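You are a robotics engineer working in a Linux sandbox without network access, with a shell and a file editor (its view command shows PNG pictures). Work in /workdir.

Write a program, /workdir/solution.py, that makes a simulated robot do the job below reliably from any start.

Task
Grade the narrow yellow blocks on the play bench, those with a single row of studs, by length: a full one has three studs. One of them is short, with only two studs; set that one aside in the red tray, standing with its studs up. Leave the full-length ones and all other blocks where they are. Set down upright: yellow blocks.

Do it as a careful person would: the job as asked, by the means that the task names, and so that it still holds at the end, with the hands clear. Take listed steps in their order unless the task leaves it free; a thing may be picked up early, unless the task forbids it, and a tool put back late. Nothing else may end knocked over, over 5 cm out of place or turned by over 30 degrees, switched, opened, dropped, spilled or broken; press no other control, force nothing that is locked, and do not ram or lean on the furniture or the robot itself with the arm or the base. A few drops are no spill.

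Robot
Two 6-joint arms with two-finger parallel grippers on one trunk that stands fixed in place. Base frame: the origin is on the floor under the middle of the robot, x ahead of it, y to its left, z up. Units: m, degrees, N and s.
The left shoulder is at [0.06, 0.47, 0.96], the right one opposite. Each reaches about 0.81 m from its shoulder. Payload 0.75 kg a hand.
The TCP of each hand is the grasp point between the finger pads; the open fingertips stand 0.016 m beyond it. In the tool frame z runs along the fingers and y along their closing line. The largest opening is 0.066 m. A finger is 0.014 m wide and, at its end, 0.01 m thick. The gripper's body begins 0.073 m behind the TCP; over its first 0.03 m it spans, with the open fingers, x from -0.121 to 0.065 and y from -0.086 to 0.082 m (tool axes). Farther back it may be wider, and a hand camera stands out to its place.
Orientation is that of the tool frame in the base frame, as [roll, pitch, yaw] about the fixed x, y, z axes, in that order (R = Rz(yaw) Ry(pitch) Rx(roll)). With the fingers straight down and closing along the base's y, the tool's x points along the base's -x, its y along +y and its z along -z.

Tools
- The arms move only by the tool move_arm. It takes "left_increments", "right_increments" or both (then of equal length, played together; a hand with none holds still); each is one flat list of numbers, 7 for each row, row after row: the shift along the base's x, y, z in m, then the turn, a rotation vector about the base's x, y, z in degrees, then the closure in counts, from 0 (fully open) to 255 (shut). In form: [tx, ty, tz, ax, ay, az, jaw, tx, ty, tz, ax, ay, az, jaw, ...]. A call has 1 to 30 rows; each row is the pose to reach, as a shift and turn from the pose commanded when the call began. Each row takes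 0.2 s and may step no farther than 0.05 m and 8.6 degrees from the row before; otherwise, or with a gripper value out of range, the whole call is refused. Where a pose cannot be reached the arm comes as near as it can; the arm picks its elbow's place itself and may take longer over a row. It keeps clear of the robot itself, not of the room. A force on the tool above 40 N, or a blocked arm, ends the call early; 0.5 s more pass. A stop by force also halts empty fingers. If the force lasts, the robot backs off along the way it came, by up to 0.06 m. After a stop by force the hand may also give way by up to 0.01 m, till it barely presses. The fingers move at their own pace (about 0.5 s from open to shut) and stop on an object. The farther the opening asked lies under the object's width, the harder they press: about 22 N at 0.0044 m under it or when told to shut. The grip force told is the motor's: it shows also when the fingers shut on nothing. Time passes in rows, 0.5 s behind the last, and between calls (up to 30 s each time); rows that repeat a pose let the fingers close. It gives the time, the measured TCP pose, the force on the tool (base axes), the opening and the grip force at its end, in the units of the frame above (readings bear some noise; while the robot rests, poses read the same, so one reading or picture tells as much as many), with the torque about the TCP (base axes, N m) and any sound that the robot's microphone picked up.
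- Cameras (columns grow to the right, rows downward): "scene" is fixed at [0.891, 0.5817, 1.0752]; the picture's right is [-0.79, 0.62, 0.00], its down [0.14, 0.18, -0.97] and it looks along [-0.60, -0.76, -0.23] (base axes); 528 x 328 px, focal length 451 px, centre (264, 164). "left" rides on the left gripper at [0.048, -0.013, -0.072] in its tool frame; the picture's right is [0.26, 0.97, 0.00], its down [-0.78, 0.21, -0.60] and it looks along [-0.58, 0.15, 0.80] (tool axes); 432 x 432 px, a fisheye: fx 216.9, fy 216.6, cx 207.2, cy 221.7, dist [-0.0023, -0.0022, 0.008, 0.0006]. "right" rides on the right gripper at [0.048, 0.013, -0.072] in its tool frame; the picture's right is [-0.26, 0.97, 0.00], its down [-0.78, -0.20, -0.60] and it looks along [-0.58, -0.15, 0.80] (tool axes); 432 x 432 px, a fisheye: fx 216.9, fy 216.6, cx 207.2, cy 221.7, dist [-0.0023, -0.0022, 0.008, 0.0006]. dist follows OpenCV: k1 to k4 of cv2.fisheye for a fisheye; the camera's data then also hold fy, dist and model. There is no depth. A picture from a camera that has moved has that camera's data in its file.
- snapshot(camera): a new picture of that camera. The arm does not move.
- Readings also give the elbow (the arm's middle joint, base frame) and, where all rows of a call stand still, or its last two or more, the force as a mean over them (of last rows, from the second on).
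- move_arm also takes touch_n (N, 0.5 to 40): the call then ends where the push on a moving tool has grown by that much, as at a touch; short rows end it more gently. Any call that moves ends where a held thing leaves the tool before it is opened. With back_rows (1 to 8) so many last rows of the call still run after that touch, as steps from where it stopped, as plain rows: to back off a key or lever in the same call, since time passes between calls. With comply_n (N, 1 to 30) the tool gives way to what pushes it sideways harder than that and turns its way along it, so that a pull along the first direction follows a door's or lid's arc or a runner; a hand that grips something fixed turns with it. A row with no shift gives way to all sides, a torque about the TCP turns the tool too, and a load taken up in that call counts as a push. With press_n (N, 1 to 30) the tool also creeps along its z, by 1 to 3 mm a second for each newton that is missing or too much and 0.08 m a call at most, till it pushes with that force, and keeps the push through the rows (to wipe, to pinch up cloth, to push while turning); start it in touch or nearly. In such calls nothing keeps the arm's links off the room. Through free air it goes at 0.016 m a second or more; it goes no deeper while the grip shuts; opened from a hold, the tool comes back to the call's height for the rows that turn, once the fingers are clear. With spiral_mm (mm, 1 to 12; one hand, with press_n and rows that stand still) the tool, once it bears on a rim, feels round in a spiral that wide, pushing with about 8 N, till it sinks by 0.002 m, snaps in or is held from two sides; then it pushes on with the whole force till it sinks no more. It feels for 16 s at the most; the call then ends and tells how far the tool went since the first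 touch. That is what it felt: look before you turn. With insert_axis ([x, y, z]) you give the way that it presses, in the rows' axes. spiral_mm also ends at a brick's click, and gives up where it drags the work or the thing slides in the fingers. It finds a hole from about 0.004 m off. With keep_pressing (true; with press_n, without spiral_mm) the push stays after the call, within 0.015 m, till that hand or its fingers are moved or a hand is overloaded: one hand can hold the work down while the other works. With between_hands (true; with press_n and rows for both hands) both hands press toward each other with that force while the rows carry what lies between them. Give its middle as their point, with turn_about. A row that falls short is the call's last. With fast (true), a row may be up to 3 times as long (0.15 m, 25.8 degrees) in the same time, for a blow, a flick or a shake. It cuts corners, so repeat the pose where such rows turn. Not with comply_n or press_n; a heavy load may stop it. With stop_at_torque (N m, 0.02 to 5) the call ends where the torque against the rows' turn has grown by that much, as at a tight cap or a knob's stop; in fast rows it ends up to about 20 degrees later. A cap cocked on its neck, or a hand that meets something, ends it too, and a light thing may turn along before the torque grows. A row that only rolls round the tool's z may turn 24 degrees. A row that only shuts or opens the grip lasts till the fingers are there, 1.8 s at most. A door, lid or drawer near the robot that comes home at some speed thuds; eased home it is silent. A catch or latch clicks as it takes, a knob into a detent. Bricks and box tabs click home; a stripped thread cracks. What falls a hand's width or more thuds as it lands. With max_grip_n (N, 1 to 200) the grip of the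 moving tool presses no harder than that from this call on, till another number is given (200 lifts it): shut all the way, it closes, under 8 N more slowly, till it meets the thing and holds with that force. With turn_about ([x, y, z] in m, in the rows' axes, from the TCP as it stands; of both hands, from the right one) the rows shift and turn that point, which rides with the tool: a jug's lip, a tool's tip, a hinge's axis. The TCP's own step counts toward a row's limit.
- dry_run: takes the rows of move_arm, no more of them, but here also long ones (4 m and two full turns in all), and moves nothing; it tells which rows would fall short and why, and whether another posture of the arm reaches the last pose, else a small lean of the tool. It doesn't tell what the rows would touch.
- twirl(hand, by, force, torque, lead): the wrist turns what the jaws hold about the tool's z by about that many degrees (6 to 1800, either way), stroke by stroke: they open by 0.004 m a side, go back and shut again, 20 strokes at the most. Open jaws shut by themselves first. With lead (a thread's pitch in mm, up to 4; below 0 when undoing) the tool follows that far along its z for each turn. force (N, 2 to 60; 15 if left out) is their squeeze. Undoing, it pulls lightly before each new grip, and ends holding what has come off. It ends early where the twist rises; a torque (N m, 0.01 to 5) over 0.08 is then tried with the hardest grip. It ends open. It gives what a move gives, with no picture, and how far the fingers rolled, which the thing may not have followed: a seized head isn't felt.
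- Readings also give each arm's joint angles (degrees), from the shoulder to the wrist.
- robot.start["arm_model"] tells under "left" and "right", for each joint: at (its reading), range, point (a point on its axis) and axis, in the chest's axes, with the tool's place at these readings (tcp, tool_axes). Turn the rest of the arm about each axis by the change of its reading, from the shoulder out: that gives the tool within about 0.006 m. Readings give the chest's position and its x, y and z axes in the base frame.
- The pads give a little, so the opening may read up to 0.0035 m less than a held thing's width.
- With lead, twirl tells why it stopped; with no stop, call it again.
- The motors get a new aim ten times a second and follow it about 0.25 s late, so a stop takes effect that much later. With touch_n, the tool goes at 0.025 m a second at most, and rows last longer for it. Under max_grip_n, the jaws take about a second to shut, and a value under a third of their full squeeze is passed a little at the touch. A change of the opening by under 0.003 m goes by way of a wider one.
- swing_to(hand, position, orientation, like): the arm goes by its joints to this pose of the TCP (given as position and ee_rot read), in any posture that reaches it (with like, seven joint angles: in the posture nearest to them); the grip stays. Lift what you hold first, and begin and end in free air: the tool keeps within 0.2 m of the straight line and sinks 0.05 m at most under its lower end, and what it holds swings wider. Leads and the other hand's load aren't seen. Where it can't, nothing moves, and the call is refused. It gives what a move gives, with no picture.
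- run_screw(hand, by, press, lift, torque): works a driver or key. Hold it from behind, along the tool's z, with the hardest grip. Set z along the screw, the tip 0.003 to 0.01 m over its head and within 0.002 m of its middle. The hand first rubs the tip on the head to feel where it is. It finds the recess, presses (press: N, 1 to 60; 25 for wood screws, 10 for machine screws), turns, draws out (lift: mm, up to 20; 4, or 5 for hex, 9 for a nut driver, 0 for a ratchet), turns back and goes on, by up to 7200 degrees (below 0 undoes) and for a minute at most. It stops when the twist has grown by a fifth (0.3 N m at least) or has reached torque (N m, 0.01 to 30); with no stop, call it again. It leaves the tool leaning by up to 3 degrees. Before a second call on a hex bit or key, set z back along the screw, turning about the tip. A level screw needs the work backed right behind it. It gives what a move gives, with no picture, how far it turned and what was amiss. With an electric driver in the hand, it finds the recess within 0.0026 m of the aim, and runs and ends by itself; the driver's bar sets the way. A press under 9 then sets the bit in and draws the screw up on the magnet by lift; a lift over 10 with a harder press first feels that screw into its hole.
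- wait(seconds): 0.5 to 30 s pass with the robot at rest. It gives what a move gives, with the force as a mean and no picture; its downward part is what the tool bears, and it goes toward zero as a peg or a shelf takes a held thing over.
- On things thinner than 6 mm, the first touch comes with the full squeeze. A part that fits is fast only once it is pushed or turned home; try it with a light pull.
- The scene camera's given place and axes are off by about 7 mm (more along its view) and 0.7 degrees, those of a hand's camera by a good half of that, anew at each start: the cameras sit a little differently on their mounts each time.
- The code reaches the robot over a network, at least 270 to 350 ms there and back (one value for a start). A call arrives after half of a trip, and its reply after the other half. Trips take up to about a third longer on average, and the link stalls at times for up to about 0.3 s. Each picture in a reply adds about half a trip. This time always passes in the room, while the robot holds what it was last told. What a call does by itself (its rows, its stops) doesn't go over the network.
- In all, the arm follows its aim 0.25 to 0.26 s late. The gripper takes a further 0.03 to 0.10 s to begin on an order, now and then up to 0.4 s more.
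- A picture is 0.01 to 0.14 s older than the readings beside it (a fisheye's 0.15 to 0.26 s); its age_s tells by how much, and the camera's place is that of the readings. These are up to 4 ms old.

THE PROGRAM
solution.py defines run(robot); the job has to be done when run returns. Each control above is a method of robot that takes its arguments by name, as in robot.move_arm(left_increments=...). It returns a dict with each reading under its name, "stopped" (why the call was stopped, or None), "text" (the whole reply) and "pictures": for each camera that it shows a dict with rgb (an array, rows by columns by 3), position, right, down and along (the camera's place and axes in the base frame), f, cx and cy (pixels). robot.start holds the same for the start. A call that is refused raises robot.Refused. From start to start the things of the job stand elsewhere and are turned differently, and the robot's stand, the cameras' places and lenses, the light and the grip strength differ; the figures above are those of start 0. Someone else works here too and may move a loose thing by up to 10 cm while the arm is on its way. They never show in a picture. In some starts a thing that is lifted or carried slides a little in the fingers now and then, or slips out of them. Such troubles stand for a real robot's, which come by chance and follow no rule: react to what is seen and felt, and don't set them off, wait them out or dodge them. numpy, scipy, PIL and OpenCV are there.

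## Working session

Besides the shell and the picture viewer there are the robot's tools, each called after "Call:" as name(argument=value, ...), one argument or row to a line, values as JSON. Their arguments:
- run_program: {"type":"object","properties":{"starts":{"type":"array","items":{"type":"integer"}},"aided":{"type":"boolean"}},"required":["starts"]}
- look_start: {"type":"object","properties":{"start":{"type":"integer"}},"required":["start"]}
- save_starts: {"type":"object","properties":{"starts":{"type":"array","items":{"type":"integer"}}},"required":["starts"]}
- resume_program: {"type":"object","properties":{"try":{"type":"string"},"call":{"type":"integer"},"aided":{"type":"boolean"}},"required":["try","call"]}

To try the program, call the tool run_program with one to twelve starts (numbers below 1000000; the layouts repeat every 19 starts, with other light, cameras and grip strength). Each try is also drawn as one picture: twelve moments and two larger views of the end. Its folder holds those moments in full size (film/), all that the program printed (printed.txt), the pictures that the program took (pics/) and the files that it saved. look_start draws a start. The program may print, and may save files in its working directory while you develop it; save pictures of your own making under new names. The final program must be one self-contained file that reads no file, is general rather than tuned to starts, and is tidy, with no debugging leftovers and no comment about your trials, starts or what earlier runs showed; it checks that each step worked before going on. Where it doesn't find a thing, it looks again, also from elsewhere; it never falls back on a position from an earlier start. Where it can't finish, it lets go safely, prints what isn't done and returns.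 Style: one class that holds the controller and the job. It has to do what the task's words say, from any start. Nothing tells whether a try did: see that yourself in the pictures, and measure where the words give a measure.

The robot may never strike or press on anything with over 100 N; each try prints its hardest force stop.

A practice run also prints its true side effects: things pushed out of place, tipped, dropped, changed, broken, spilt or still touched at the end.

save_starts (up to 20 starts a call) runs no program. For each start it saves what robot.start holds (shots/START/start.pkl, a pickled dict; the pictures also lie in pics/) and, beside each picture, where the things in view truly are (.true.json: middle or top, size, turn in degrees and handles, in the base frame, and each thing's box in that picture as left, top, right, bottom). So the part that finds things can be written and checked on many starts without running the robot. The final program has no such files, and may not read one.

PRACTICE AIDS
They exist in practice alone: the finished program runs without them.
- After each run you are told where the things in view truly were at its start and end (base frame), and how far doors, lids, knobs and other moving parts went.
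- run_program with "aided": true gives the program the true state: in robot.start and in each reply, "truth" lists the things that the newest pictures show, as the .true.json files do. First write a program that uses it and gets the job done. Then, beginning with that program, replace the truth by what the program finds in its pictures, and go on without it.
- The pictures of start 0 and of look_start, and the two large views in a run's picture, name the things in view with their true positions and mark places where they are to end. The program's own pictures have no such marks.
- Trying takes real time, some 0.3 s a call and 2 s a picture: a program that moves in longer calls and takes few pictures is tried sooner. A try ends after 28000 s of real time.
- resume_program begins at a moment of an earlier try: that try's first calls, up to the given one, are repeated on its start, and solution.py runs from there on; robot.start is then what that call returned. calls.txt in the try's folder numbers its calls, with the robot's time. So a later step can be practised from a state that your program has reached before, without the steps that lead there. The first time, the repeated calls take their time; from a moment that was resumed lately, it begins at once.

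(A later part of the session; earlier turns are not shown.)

View /workdir/dev/m1.png

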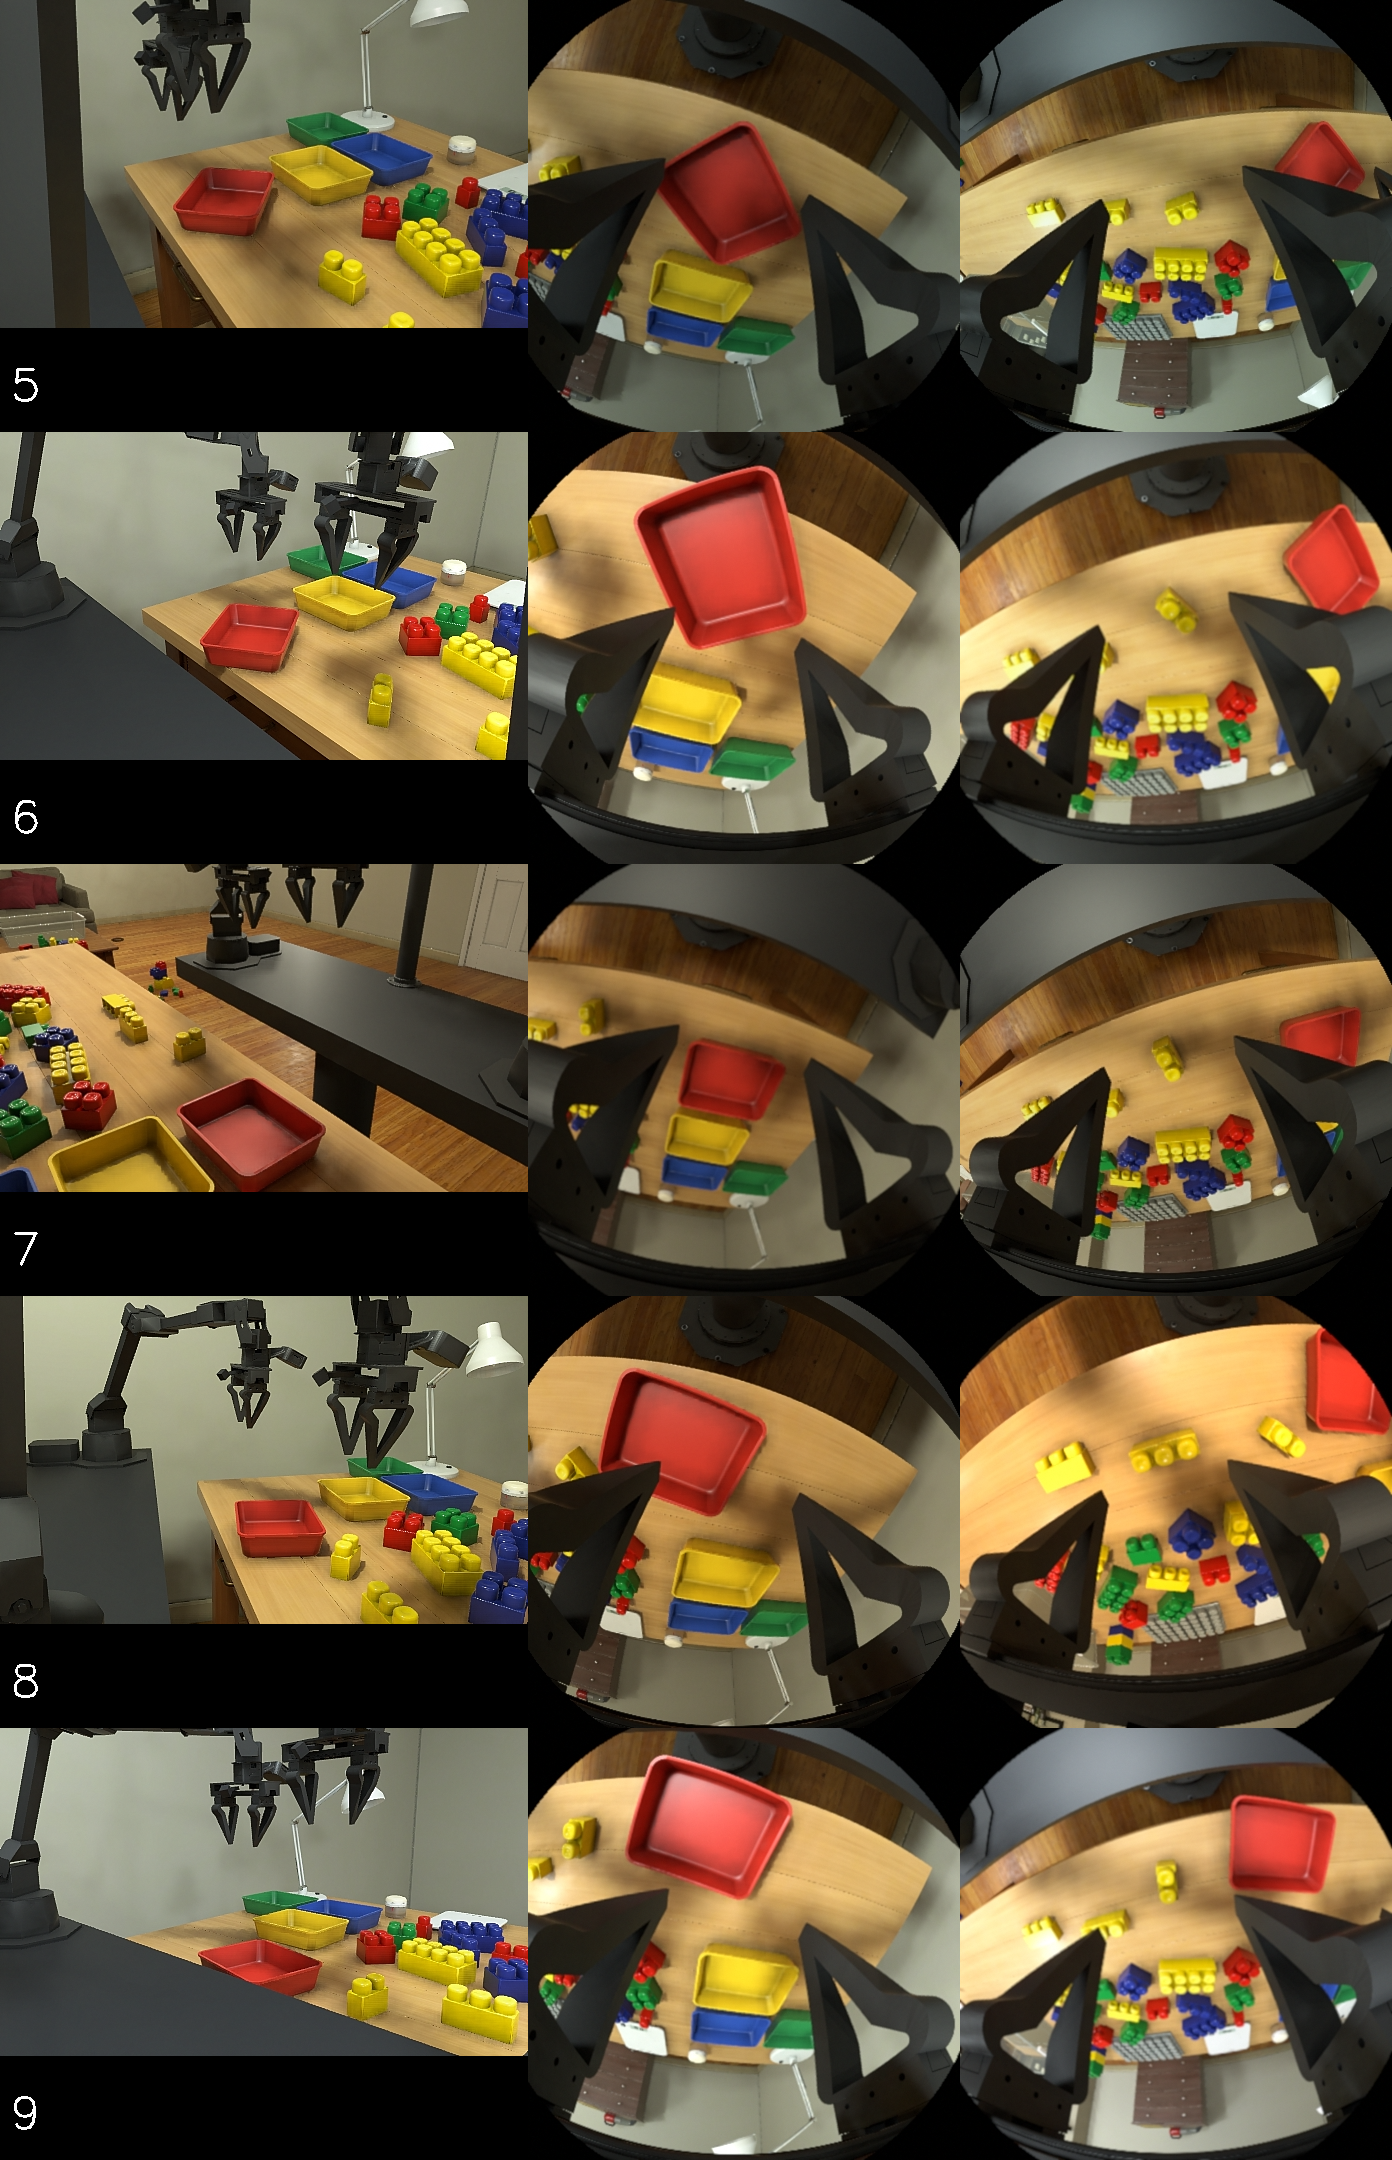

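View /workdir/dev/m2.png

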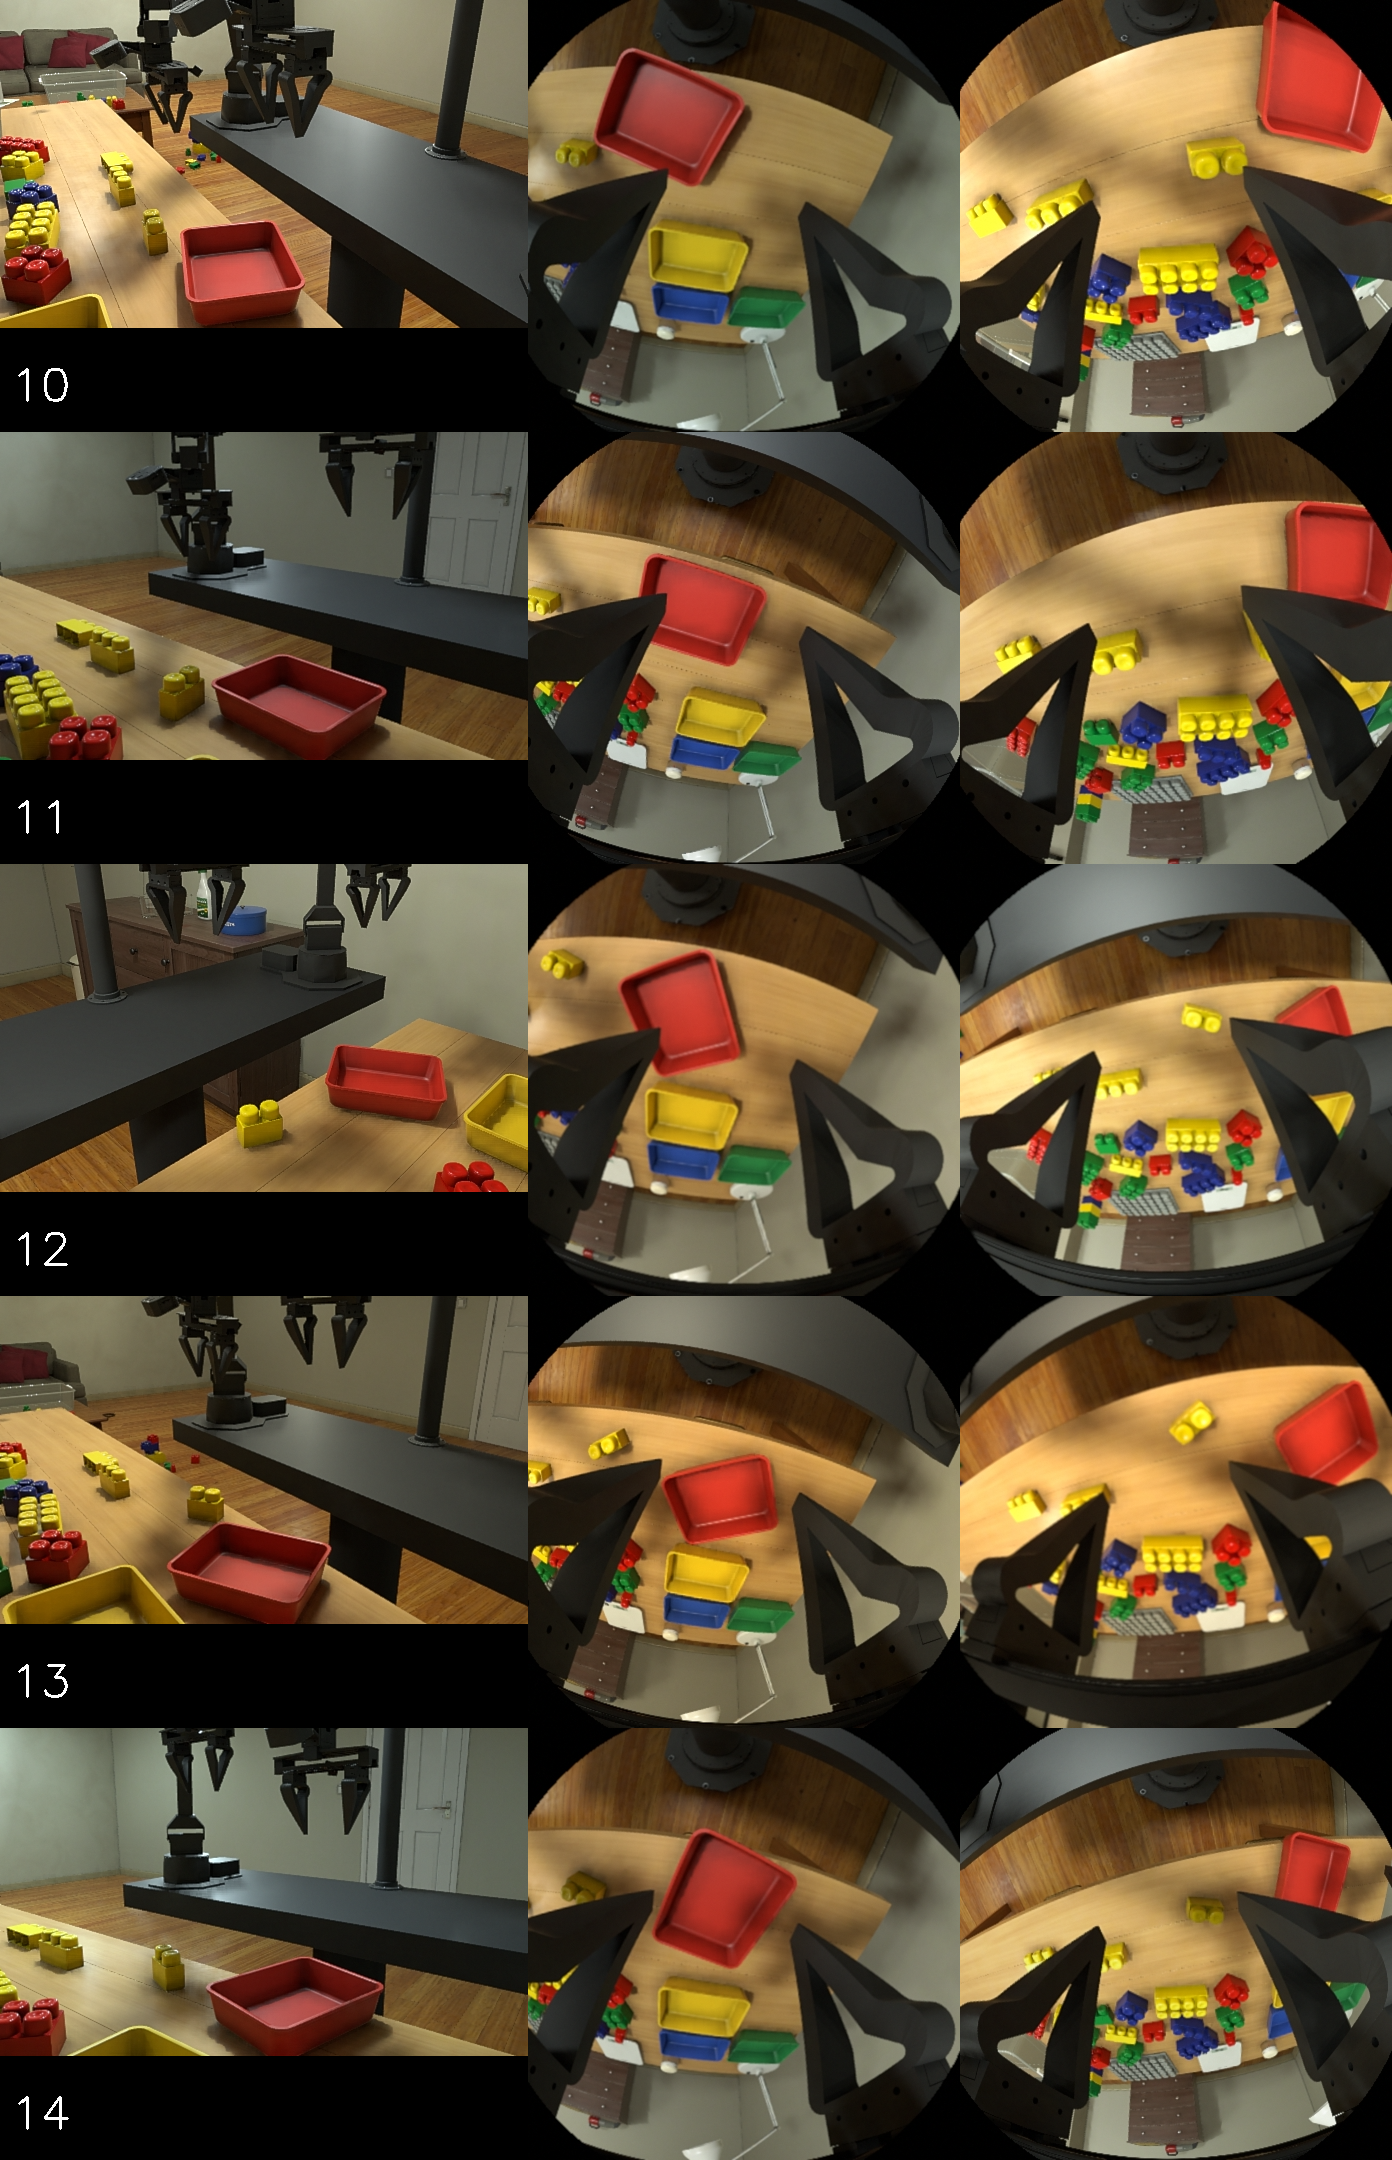

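View /workdir/dev/m3.png

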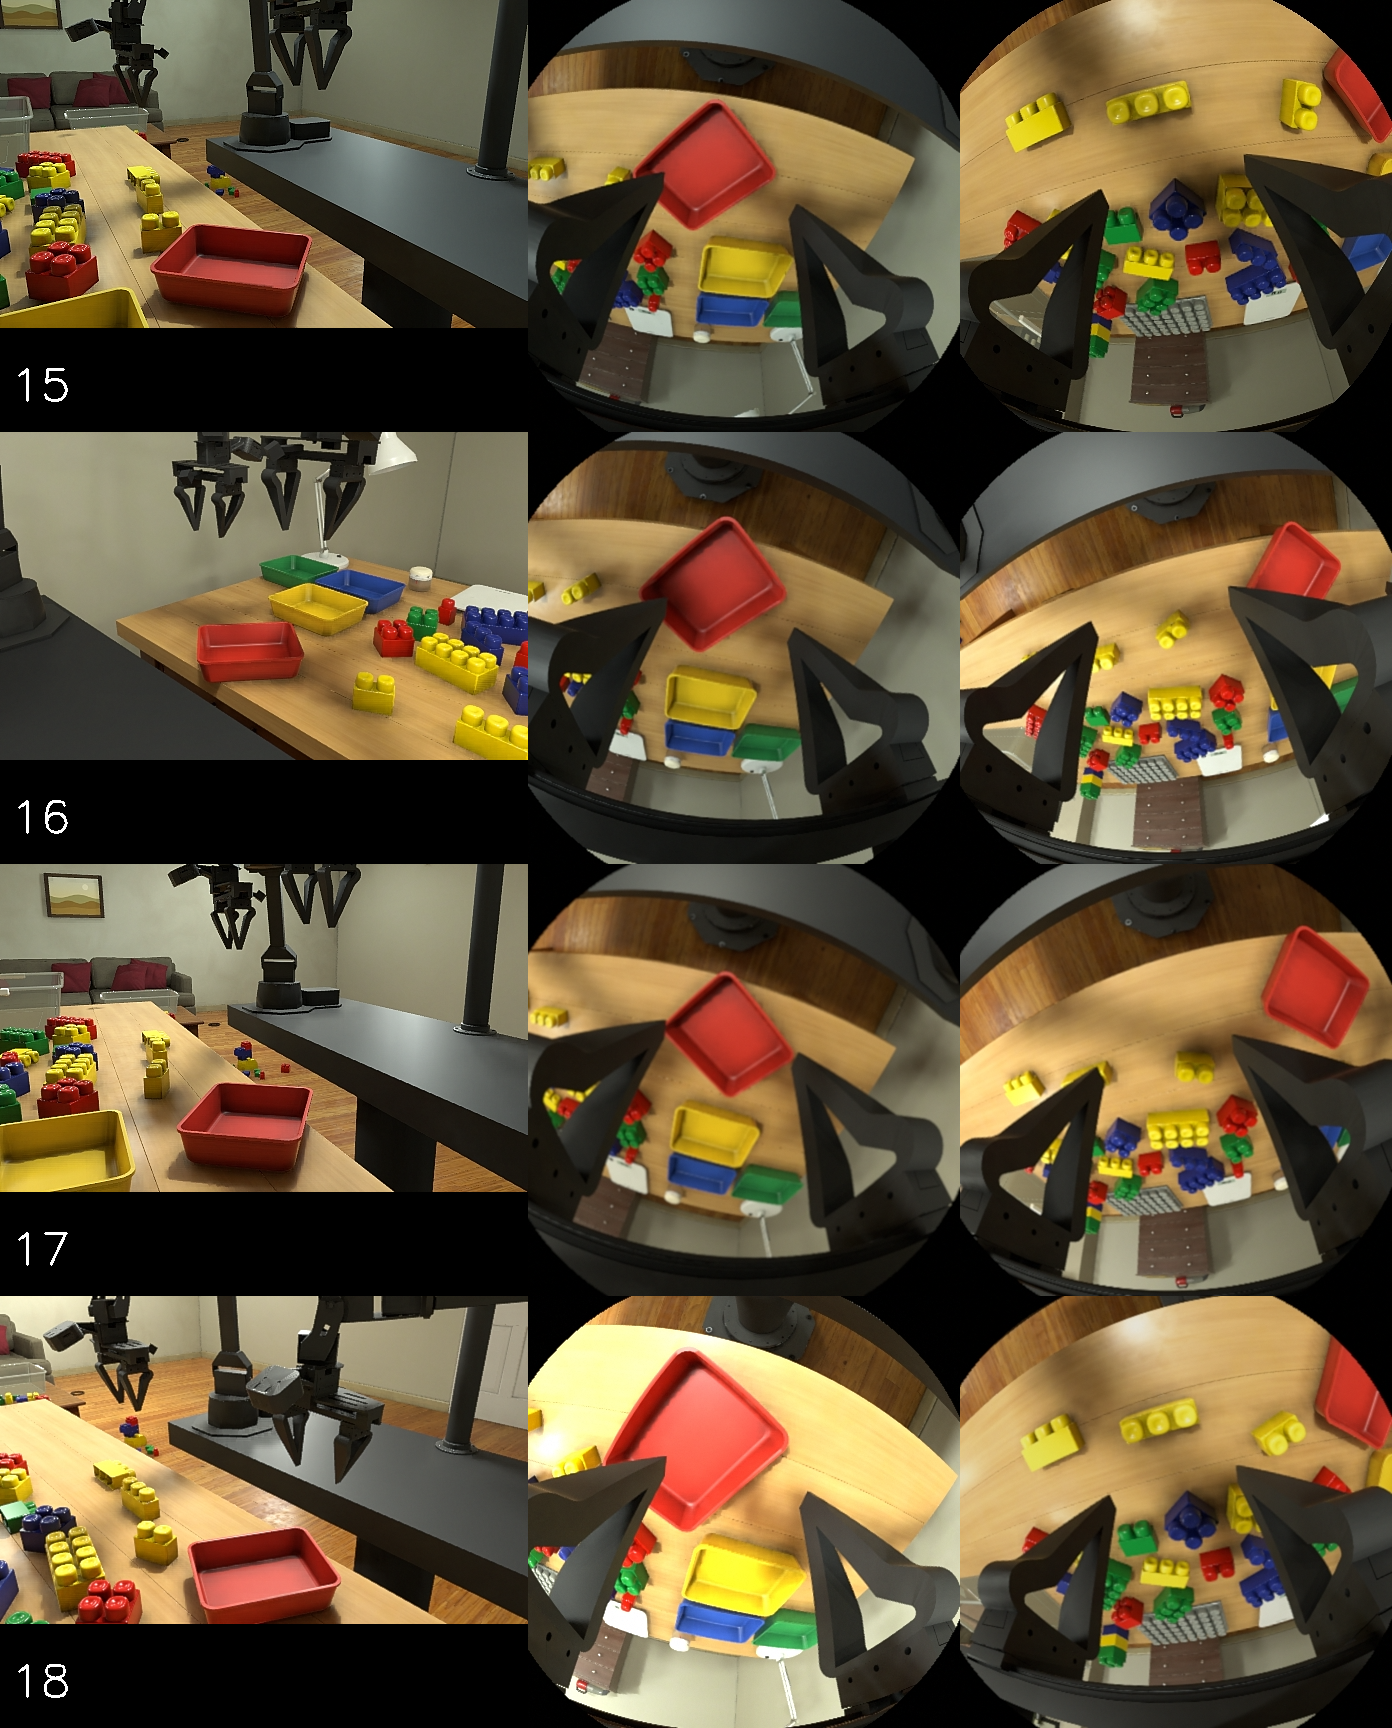

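```bash
cd /workdir; python3 - <<'E'
import json,pickle,numpy as np
for s in range(19):
    t=json.load(open(f'shots/{s}/pics/000_scene.true.json'))['things']
    b=np.array(t[0]['centre'][:2]); tr=np.array(t[1]['top'][:2])
    R=np.array([.06,-.47]);L=np.array([.06,.47])
    d=pickle.load(open(f'shots/{s}/start.pkl','rb'))
    m=d['arm_model']['right'];P=np.array(m['point'])
    print(s,'block R %.3f L %.3f  tray R %.3f L %.3f'%tuple(np.linalg.norm(a-c) for a in (b,tr) for c in (R,L)),'links',np.round([np.linalg.norm(P[3]-P[1]),np.linalg.norm(P[5]-P[3]),np.linalg.norm(m['tcp']-P[5])],4), 'f',d['pictures']['right']['f'],d['pictures']['scene']['f'],d['pictures']['scene']['rgb'].shape)
E
cat > solution.py <<'E'
import numpy as np, pickle, time
from scipy.spatial.transform import Rotation as Rot

def rot_of(r, h): return Rot.from_euler('xyz', r[h+'_ee_rot'], degrees=True)
def down(yaw, tilt=0):
    return Rot.from_euler('z', yaw, degrees=True)*Rot.from_euler('y', -tilt, degrees=True)*Rot.from_matrix(np.diag([-1.,1,-1]))
class X:
    def __init__(s, robot):
        s.r=robot; s.last=robot.start; s.log=[('start',robot.start)]; s.jaw={'left':0,'right':0}
    def rec(s, tag, r):
        s.log.append((tag,r))
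        if 'right_position' in r: s.last=r
        return r
    def go(s,h,p,R,jaw=None,step=0.03,hold=0,tag='',**kw):
        if jaw is not None: s.jaw[h]=jaw
        d=np.array(p)-s.last[h+'_position']; w=(R*rot_of(s.last,h).inv()).as_rotvec(degrees=True)
        n=int(max(1,np.ceil(np.linalg.norm(d)/step),np.ceil(np.linalg.norm(w)/8)))
        rows=[]
        for k in list(range(1,n+1))+[n]*hold: rows+=list(d*k/n)+list(w*k/n)+[s.jaw[h]]
        r=s.rec(tag,s.r.move_arm(**{h+'_increments':[float(x) for x in rows]},**kw))
        e=np.array(r[h+'_position'])-p; er=(rot_of(r,h)*R.inv()).as_rotvec(degrees=True)
        print(tag,'t',r['clock'],'err',np.round(e*1000,1),np.round(er,1),'F',r[h+'_wrist_force'],'w',r[h+'_gripper_width'],r[h+'_finger_force'],r['stopped'],list(r.get('pictures',{})))
        return r
    def snap(s,c,tag=''):
        r=s.r.snapshot(camera=c); s.log.append((tag+'_'+c,r)); return r
def run(robot):
    x=X(robot)
    T=robot.start['truth']; print(type(T), str(T)[:300])
    if isinstance(T,dict): T=T.get('things',T)
    b=T[0]; c=np.array(b['centre']); yaw=b['yaw']%180
    if yaw>135: yaw-=180
    tray=np.array(T[1]['top'])
    h='right'
    r=x.go(h,c+[0,0,.2],down(yaw),tag='high'); print(r['text']); print(r.keys())
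    r=x.snap(h,'high'); print(r['text']); print(r.keys())
    x.go(h,c+[0,0,.2],down(yaw),tag='high2')
    for z in (.12,.07):
        x.go(h,c+[0,0,z],down(yaw),tag='z%g'%z); x.go(h,c+[0,0,z],down(yaw),tag='z%g'%z); x.snap(h,'z%g'%z)
    x.snap('scene','a'); x.snap('left','a')
    x.go(h,c+[0,0,0],down(yaw),tag='at',step=.015); x.snap(h,'at'); x.snap('scene','at')
    x.go(h,x.last[h+'_position'],rot_of(x.last,h),jaw=255,hold=3,tag='shut'); x.snap(h,'shut')
    x.go(h,c+[0,0,.08],down(yaw),tag='up',step=.015); x.snap(h,'up'); x.snap('scene','up');x.snap('left','up')
    x.go('left',[.3,.35,1.05],down(0),tag='away')
    x.go(h,tray+[0,0,.105],down(yaw),tag='over'); x.go(h,tray+[0,0,.105],down(yaw),tag='over'); x.snap(h,'over')
    r=x.go(h,tray+[0,0,.015],down(yaw),tag='down',step=.01,touch_n=4); print(r['text']); x.snap(h,'down'); x.snap('scene','down')
    x.go(h,x.last[h+'_position'],rot_of(x.last,h),jaw=0,hold=3,tag='open')
    x.go(h,tray+[0,0,.15],down(yaw),tag='clear'); x.snap(h,'clear')
    pickle.dump(x.log,open('log.pkl','wb'))
E
```

```text
0 block R 0.548 L 0.809  tray R 0.788 L 0.602 links [0.3059 0.2999 0.1997] f 216.9 450.6 (328, 528, 3)
1 block R 0.445 L 0.650  tray R 0.670 L 0.436 links [0.3058 0.3    0.1997] f 216.9 433.3 (328, 528, 3)
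2 block R 0.554 L 0.892  tray R 0.651 L 0.552 links [0.3058 0.3    0.1997] f 216.9 440.3 (328, 528, 3)
3 block R 0.526 L 0.666  tray R 0.788 L 0.496 links [0.3059 0.3    0.1997] f 216.9 450.2 (328, 528, 3)
4 block R 0.456 L 0.637  tray R 0.690 L 0.457 links [0.3059 0.3    0.1997] f 216.9 438.0 (328, 528, 3)
5 block R 0.536 L 0.723  tray R 0.748 L 0.467 links [0.3059 0.3    0.1997] f 216.9 450.6 (328, 528, 3)
6 block R 0.468 L 0.711  tray R 0.697 L 0.460 links [0.3059 0.2999 0.1997] f 216.9 450.6 (328, 528, 3)
7 block R 0.487 L 0.676  tray R 0.778 L 0.487 links [0.3058 0.3    0.1997] f 216.9 422.1 (328, 528, 3)
8 block R 0.525 L 0.753  tray R 0.586 L 0.578 links [0.3059 0.3    0.1998] f 216.9 450.6 (328, 528, 3)
9 block R 0.437 L 0.674  tray R 0.601 L 0.475 links [0.3059 0.2999 0.1998] f 216.9 450.6 (328, 528, 3)
10 block R 0.566 L 0.662  tray R 0.657 L 0.483 links [0.3058 0.3    0.1998] f 216.9 449.6 (328, 528, 3)
11 block R 0.649 L 0.672  tray R 0.701 L 0.512 links [0.3059 0.2999 0.1997] f 216.9 450.6 (328, 528, 3)
12 block R 0.508 L 0.595  tray R 0.756 L 0.452 links [0.3059 0.3    0.1998] f 216.9 450.6 (328, 528, 3)
13 block R 0.474 L 0.650  tray R 0.709 L 0.498 links [0.3059 0.3    0.1997] f 216.9 450.6 (328, 528, 3)
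14 block R 0.531 L 0.698  tray R 0.705 L 0.506 links [0.3059 0.2999 0.1997] f 216.9 442.5 (328, 528, 3)
15 block R 0.499 L 0.717  tray R 0.585 L 0.545 links [0.3058 0.3    0.1998] f 216.9 441.5 (328, 528, 3)
16 block R 0.519 L 0.687  tray R 0.697 L 0.460 links [0.3059 0.3    0.1998] f 216.9 450.6 (328, 528, 3)
17 block R 0.575 L 0.704  tray R 0.718 L 0.459 links [0.3058 0.3    0.1997] f 216.9 450.6 (328, 528, 3)
18 block R 0.496 L 0.764  tray R 0.574 L 0.576 links [0.3058 0.3    0.1998] f 216.9 450.6 (328, 528, 3)
```

Call:
run_program(
  starts=[8],
  aided=true,
)

```text
start 8: the program ran to its end; ended at 35 s after 30 calls; force stops 0; side effects: block yellowx2 was dropped, not set down; picture: runs/002_start8/film.png
truly, at the start (base frame, m): two-stud block middle [0.48, -0.155, 0.789], turned 47.0 degrees; tray red top [0.404, 0.005, 0.764], turned 81.0 degrees; three-stud block middle [0.455, -0.34, 0.789], turned -90.0 degrees; sorting tray middle [0.404, 0.005, 0.785], turned 81.0 degrees; three-stud block middle [0.426, -0.51, 0.776], turned -90.0 degrees; square block middle [0.627, -0.341, 0.789], turned -53.0 degrees; eight-stud block middle [0.635, -0.207, 0.789], turned -102.0 degrees; two-stud block middle [0.643, -0.445, 0.776], turned -92.0 degrees; square block middle [0.641, -0.074, 0.789], turned -42.0 degrees; sorting tray middle [0.655, 0.14, 0.785], turned -91.0 degrees; square block middle [0.632, -0.566, 0.789], turned -42.0 degrees; two-stud block middle [0.747, -0.314, 0.789], turned -90.0 degrees; left bench drawer middle [0.523, 0.095, 0.632], slid to 0.0 (shut 0.0, open 0.36); three-stud block middle [0.75, -0.212, 0.789], turned -127.0 degrees; three-stud block middle [0.749, -0.425, 0.776], turned -118.0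 degrees
truly, at the end (base frame, m): two-stud block middle [0.401, 0.008, 0.793], turned 44.0 degrees; tray red top [0.404, 0.005, 0.764], turned 81.0 degrees; sorting tray middle [0.404, 0.005, 0.785], turned 81.0 degrees; square block middle [0.641, -0.074, 0.789], turned -42.0 degrees; sorting tray middle [0.655, 0.14, 0.785], turned -91.0 degrees; left bench drawer middle [0.523, 0.095, 0.632], slid to 0.0 (shut 0.0, open 0.36); eight-stud block middle [0.635, -0.207, 0.789], turned -102.0 degrees; three-stud block middle [0.455, -0.34, 0.789], turned -90.0 degrees; square block middle [0.749, -0.082, 0.789], turned -70.0 degrees; three-stud block middle [0.75, -0.212, 0.789], turned -127.0 degrees; square block middle [0.627, -0.341, 0.789], turned -53.0 degrees
truly, parts that move: left bench drawer slides from 0 (shut) to 360 (open) mm: 0 at the start, 0 to 0 on the way, 0 at the end
w a turn about the tool's z of", 'chest position', 'chest axes', 'truth', 'pictures'])
taken
dict_keys(['stopped', 'text', 'taken', 'truth', 'pictures'])
high2 t 4.0 err [ 0.   1.  -0.3] [0.2 0.2 0.2] F [-21.7, -17.7, -8.2] w 0.0662 0.1 None []
z0.12 t 5.5 err [1.3 0.8 6.4] [ 0.2 -0.6  0.3] F [4.7, 2.6, 6.0] w 0.0662 0.0 None []
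z0.12 t 6.5 err [ 0.   0.3 -0.8] [-0.1 -0.2  0.3] F [5.3, 2.9, 6.8] w 0.0662 0.1 None []
z0.07 t 8.5 err [-1.   0.3  0.5] [0.  0.  0.1] F [4.8, 3.7, 5.6] w 0.0662 0.0 None []
z0.07 t 9.6 err [-1.1  0.3 -1.3] [-0.1  0.1  0.1] F [-1.2, -0.8, 3.2] w 0.0662 0.0 None []
at t 13.2 err [1.  0.4 1.2] [-0. -0.  0.] F [4.8, 4.7, 5.6] w 0.0662 0.0 None []
shut t 16.6 err [ 0.  0. -1.] [ 0.2 -0.1 -0.2] F [-0.8, 0.7, 6.5] w 0.0323 33.3 None []
up t 19.3 err [ -6.1  -4.3 -26.5] [-1.6  2.4 -0. ] F [-2.4, -1.2, -9.2] w 0.032 33.2 None []
away t 24.1 err [ 3.  -2.8  5.3] [-0.5  0.2  0.1] F [10.5, -6.8, 3.9] w 0.0662 0.0 None []
over t 26.5 err [ 4.1  1.6 15.2] [ 0.8 -1.6 -0.1] F [-19.1, -28.1, -3.6] w 0.0322 32.8 None []
over t 27.7 err [0.4 1.7 3.5] [ 0.3 -0.6 -0.1] F [-12.0, -17.3, -0.7] w 0.0322 33.6 None []
down t 29.6 err [-0.4  0.7 92.5] [ 0.  -0.3 -0.1] F [-16.3, -22.1, -3.8] w 0.0322 32.6 stopped in row 1 (right hand): the force on the tool changed by as much as was asked; the commanded pose now lies on the row's line, as far along as the tool got []
clock: 29.6
left_position: [0.302, 0.349, 1.055]
left_ee_rot: [-179.7, -0.3, -179.8]
left_wrist_force: [0.2, 1.1, 1.2]
left_ft_torque: [0.06, 0.31, -0.03]
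left_gripper_width: 0.0662
left_finger_force: 0.1
left_joint angles: [26.2, -16.6, 0.0, 108.5, 0.4, 88.3, 26.4]
left_elbow: [0.031, 0.4819, 1.2655]
right_position: [0.4036, 0.0057, 0.8715]
right_ee_rot: [-179.8, 0.2, -133.1]
right_wrist_force: [-16.3, -22.1, -3.8]
right_ft_torque: [0.21, -0.21, 0.03]
right_gripper_width: 0.0322
right_finger_force: 32.6
right_joint angles: [54.3, 58.3, 0.0, 30.9, -0.3, 90.7, 7.3]
right_elbow: [0.2289, -0.2365, 1.0677]
right joints allow a turn about the tool's z of: [160.0, -180.0]
chest position: [0.0, 0.0, 0.96]
chest axes: [[1.0, 0.0, 0.0], [0.0, 1.0, 0.0], [0.0, 0.0, 1.0]]
stopped in row 1 (right hand): the force on the tool changed by as much as was asked; the commanded pose now lies on the row's line, as far along as the tool got
open t 32.5 err [0.  0.4 4.9] [0. 0. 0.] F [-17.6, -25.5, -3.6] w 0.0659 0.1 None []
clear t 33.9 err [-1.   2.2 -4.5] [ 0.1 -0.1  0. ] F [-6.3, -7.8, 1.0] w 0.0659 0.1 None []
```

```bash
cd /workdir/runs/002_start8; ls . pics film; head -c 2500 printed.txt; cat calls.txt | head -40
```

```text
.:
calls.txt
film
film.png
log.pkl
pics
printed.txt
solution.py

film:
00_0s.png
01_6s.png
02_6s.png
03_11s.png
04_14s.png
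05_19s.png
06_19s.png
07_20s.png
08_27s.png
09_30s.png
10_30s.png
11_35s.png

pics:
000_left.json
000_left.png
000_right.json
000_right.png
000_scene.json
000_scene.png
002_right.json
002_right.png
007_right.json
007_right.png
010_right.json
010_right.png
011_scene.json
011_scene.png
012_left.json
012_left.png
014_right.json
014_right.png
015_scene.json
015_scene.png
017_right.json
017_right.png
020_right.json
020_right.png
021_scene.json
021_scene.png
022_left.json
022_left.png
027_right.json
027_right.png
029_right.json
029_right.png
030_scene.json
030_scene.png
033_right.json
033_right.png
<class 'list'> [{'name': 'two-stud block', 'centre': [0.48, -0.155, 0.789], 'size': [0.066, 0.033, 0.058], 'yaw': 47.0, 'tilt': 0, 'foot_top_z': [0.76, 0.818]}, {'name': 'tray red', 'top': [0.404, 0.005, 0.764], 'size': [0.17, 0.135], 'yaw': 81.0}, {'name': 'three-stud block', 'centre': [0.455, -0.34, 0.789], 'siz
high t 2.1 err [-0.9 -3.1 -1. ] [ 0.3  0.5 -0.7] F [-19.9, -15.0, -8.1] w 0.0662 0.1 None []
clock: 2.1
left_position: [0.35, 0.0521, 1.001]
left_ee_rot: [179.4, -0.5, 179.9]
left_wrist_force: [0.6, -1.8, 0.8]
left_ft_torque: [-0.01, -0.08, -0.01]
left_gripper_width: 0.0662
left_finger_force: 0.1
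left_joint angles: [55.2, 32.7, 0.0, 53.4, 0.1, 94.7, 55.1]
left_elbow: [0.1804, 0.2947, 1.179]
right_position: [0.4791, -0.1581, 0.988]
right_ee_rot: [179.4, -0.1, -133.7]
right_wrist_force: [-19.9, -15.0, -8.1]
right_ft_torque: [0.14, -0.17, -0.04]
right_gripper_width: 0.0662
right_finger_force: 0.1
right_joint angles: [36.4, 35.9, 0.0, 50.4, 0.6, 94.0, -9.9]
right_elbow: [0.2406, -0.3372, 1.1674]
right joints allow a turn about the tool's z of: [180.0, -160.0]
chest position: [0.0, 0.0, 0.96]
chest axes: [[1.0, 0.0, 0.0], [0.0, 1.0, 0.0], [0.0, 0.0, 1.0]]
dict_keys(['stopped', 'text', 'clock', 'left_position', 'left_ee_rot', 'left_wrist_force', 'left_ft_torque', 'left_gripper_width', 'left_finger_force', 'left_joint angles', 'left_elbow', 'right_position', 'right_ee_rot', 'right_wrist_force', 'right_ft_torque', 'right_gripper_width', 'right_finger_force', 'right_joint angles', 'right_elbow', "right joints allow a turn about the tool's z of", 'chest position', 'chest axes', 'truth', 'pictures'])
taken
dict_keys(['stopped', 'text', 'taken', 'truth', 'pictures'])
high2 t 4.0 err [ 0.   1.  -0.3] [0.2 0.2 0.2] F [-21.7, -17.7, -8.2] w 0.0662 0.1 None []
z0.12 t 5.5 err [1.3 0.8 6.4] [ 0.2 -0.6  0.3] F [4.7, 2.6, 6.0] w 0.0662 0.0 None []
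z0.12 t 6.5 err [ 0.   0.3 -0.8] [-0.1 -0.2  0.3] F [5.3, 2.9, 6.8] w 0.0662 0.1 None []
z0.07 t 8.5 err [-1.   0.3  0.5] [0.  0.  0.1] F [4.8, 3.7, 5.6] w 0.0662 0.0 None []
z0.07 t 9.6 err [-1.1  0.3 -1.3] [-0.1  0.1  0.1] F [-1.2, -0.8, 3.2] w 0.0662 0.0 None []
at t 13.2 err [1.  0.4 1.2] [-0. -0.  0.] F [4.8, 4.7, 5.6] w 0.0662 0.0 None []
shut t 16.6 err [ 0.  0. -1.] [ 0.2 -0.1 -0.2] F [-0.8, 0.7, 6.5] w 0.0323 33.3 None []
up t 19.3 err [ -6.1  -4.3 -26.5] [-1.6  2.4 -0. ] F [-2.4, -1.2, -9.2] w 0.032 33.2 None []
away t 24.1 err [ 3.  -2.8  5.3] [-0.5  0.2  0.1] F [10.5, -6.8, 3.9] w 0.0662 0.0 None []
over t 26.1 2.1 s move_arm
2 2.5 s snapshot
3 4.0 s move_arm
4 5.5 s move_arm
5 6.5 s move_arm
6 7.0 s snapshot
7 8.5 s move_arm
8 9.6 s move_arm
9 10.0 s snapshot
10 10.6 s snapshot
11 11.2 s snapshot
12 13.2 s move_arm
13 13.7 s snapshot
14 14.3 s snapshot
15 16.6 s move_arm
16 17.0 s snapshot
17 19.3 s move_arm
18 19.6 s snapshot
19 20.2 s snapshot
20 20.8 s snapshot
21 24.1 s move_arm
22 26.5 s move_arm
23 27.7 s move_arm
24 28.1 s snapshot
25 29.6 s move_arm
26 29.9 s snapshot
27 30.5 s snapshot
28 32.5 s move_arm
29 33.9 s move_arm
30 34.2 s snapshot
```

```bash
cd /workdir; cat > dev/sheet.py <<'E'
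import sys,cv2,numpy as np,glob,os
def sheet(files,out,cols=4,scale=1.0):
    ims=[]
    for f in files:
        im=cv2.imread(f) if isinstance(f,str) else f
        if im.shape[1]!=432 and isinstance(f,str):
            im=cv2.resize(im,(432,int(im.shape[0]*432/im.shape[1]))); im=cv2.copyMakeBorder(im,0,432-im.shape[0],0,0,0)
        if isinstance(f,str): cv2.putText(im,os.path.basename(f)[:-4],(5,20),0,.6,(255,255,255),2)
        ims.append(cv2.resize(im,None,fx=scale,fy=scale,interpolation=cv2.INTER_AREA if scale<1 else cv2.INTER_CUBIC))
    while len(ims)%cols: ims.append(np.zeros_like(ims[0]))
    cv2.imwrite(out,np.vstack([np.hstack(ims[i:i+cols]) for i in range(0,len(ims),cols)]))
if __name__=='__main__':
    sheet(sys.argv[3:],'dev/sheet.png',int(sys.argv[1]),float(sys.argv[2]))
E
python3 dev/sheet.py 4 1 $(ls runs/002_start8/pics/*.png | grep -v 000_)
```

```text
(no output)
```

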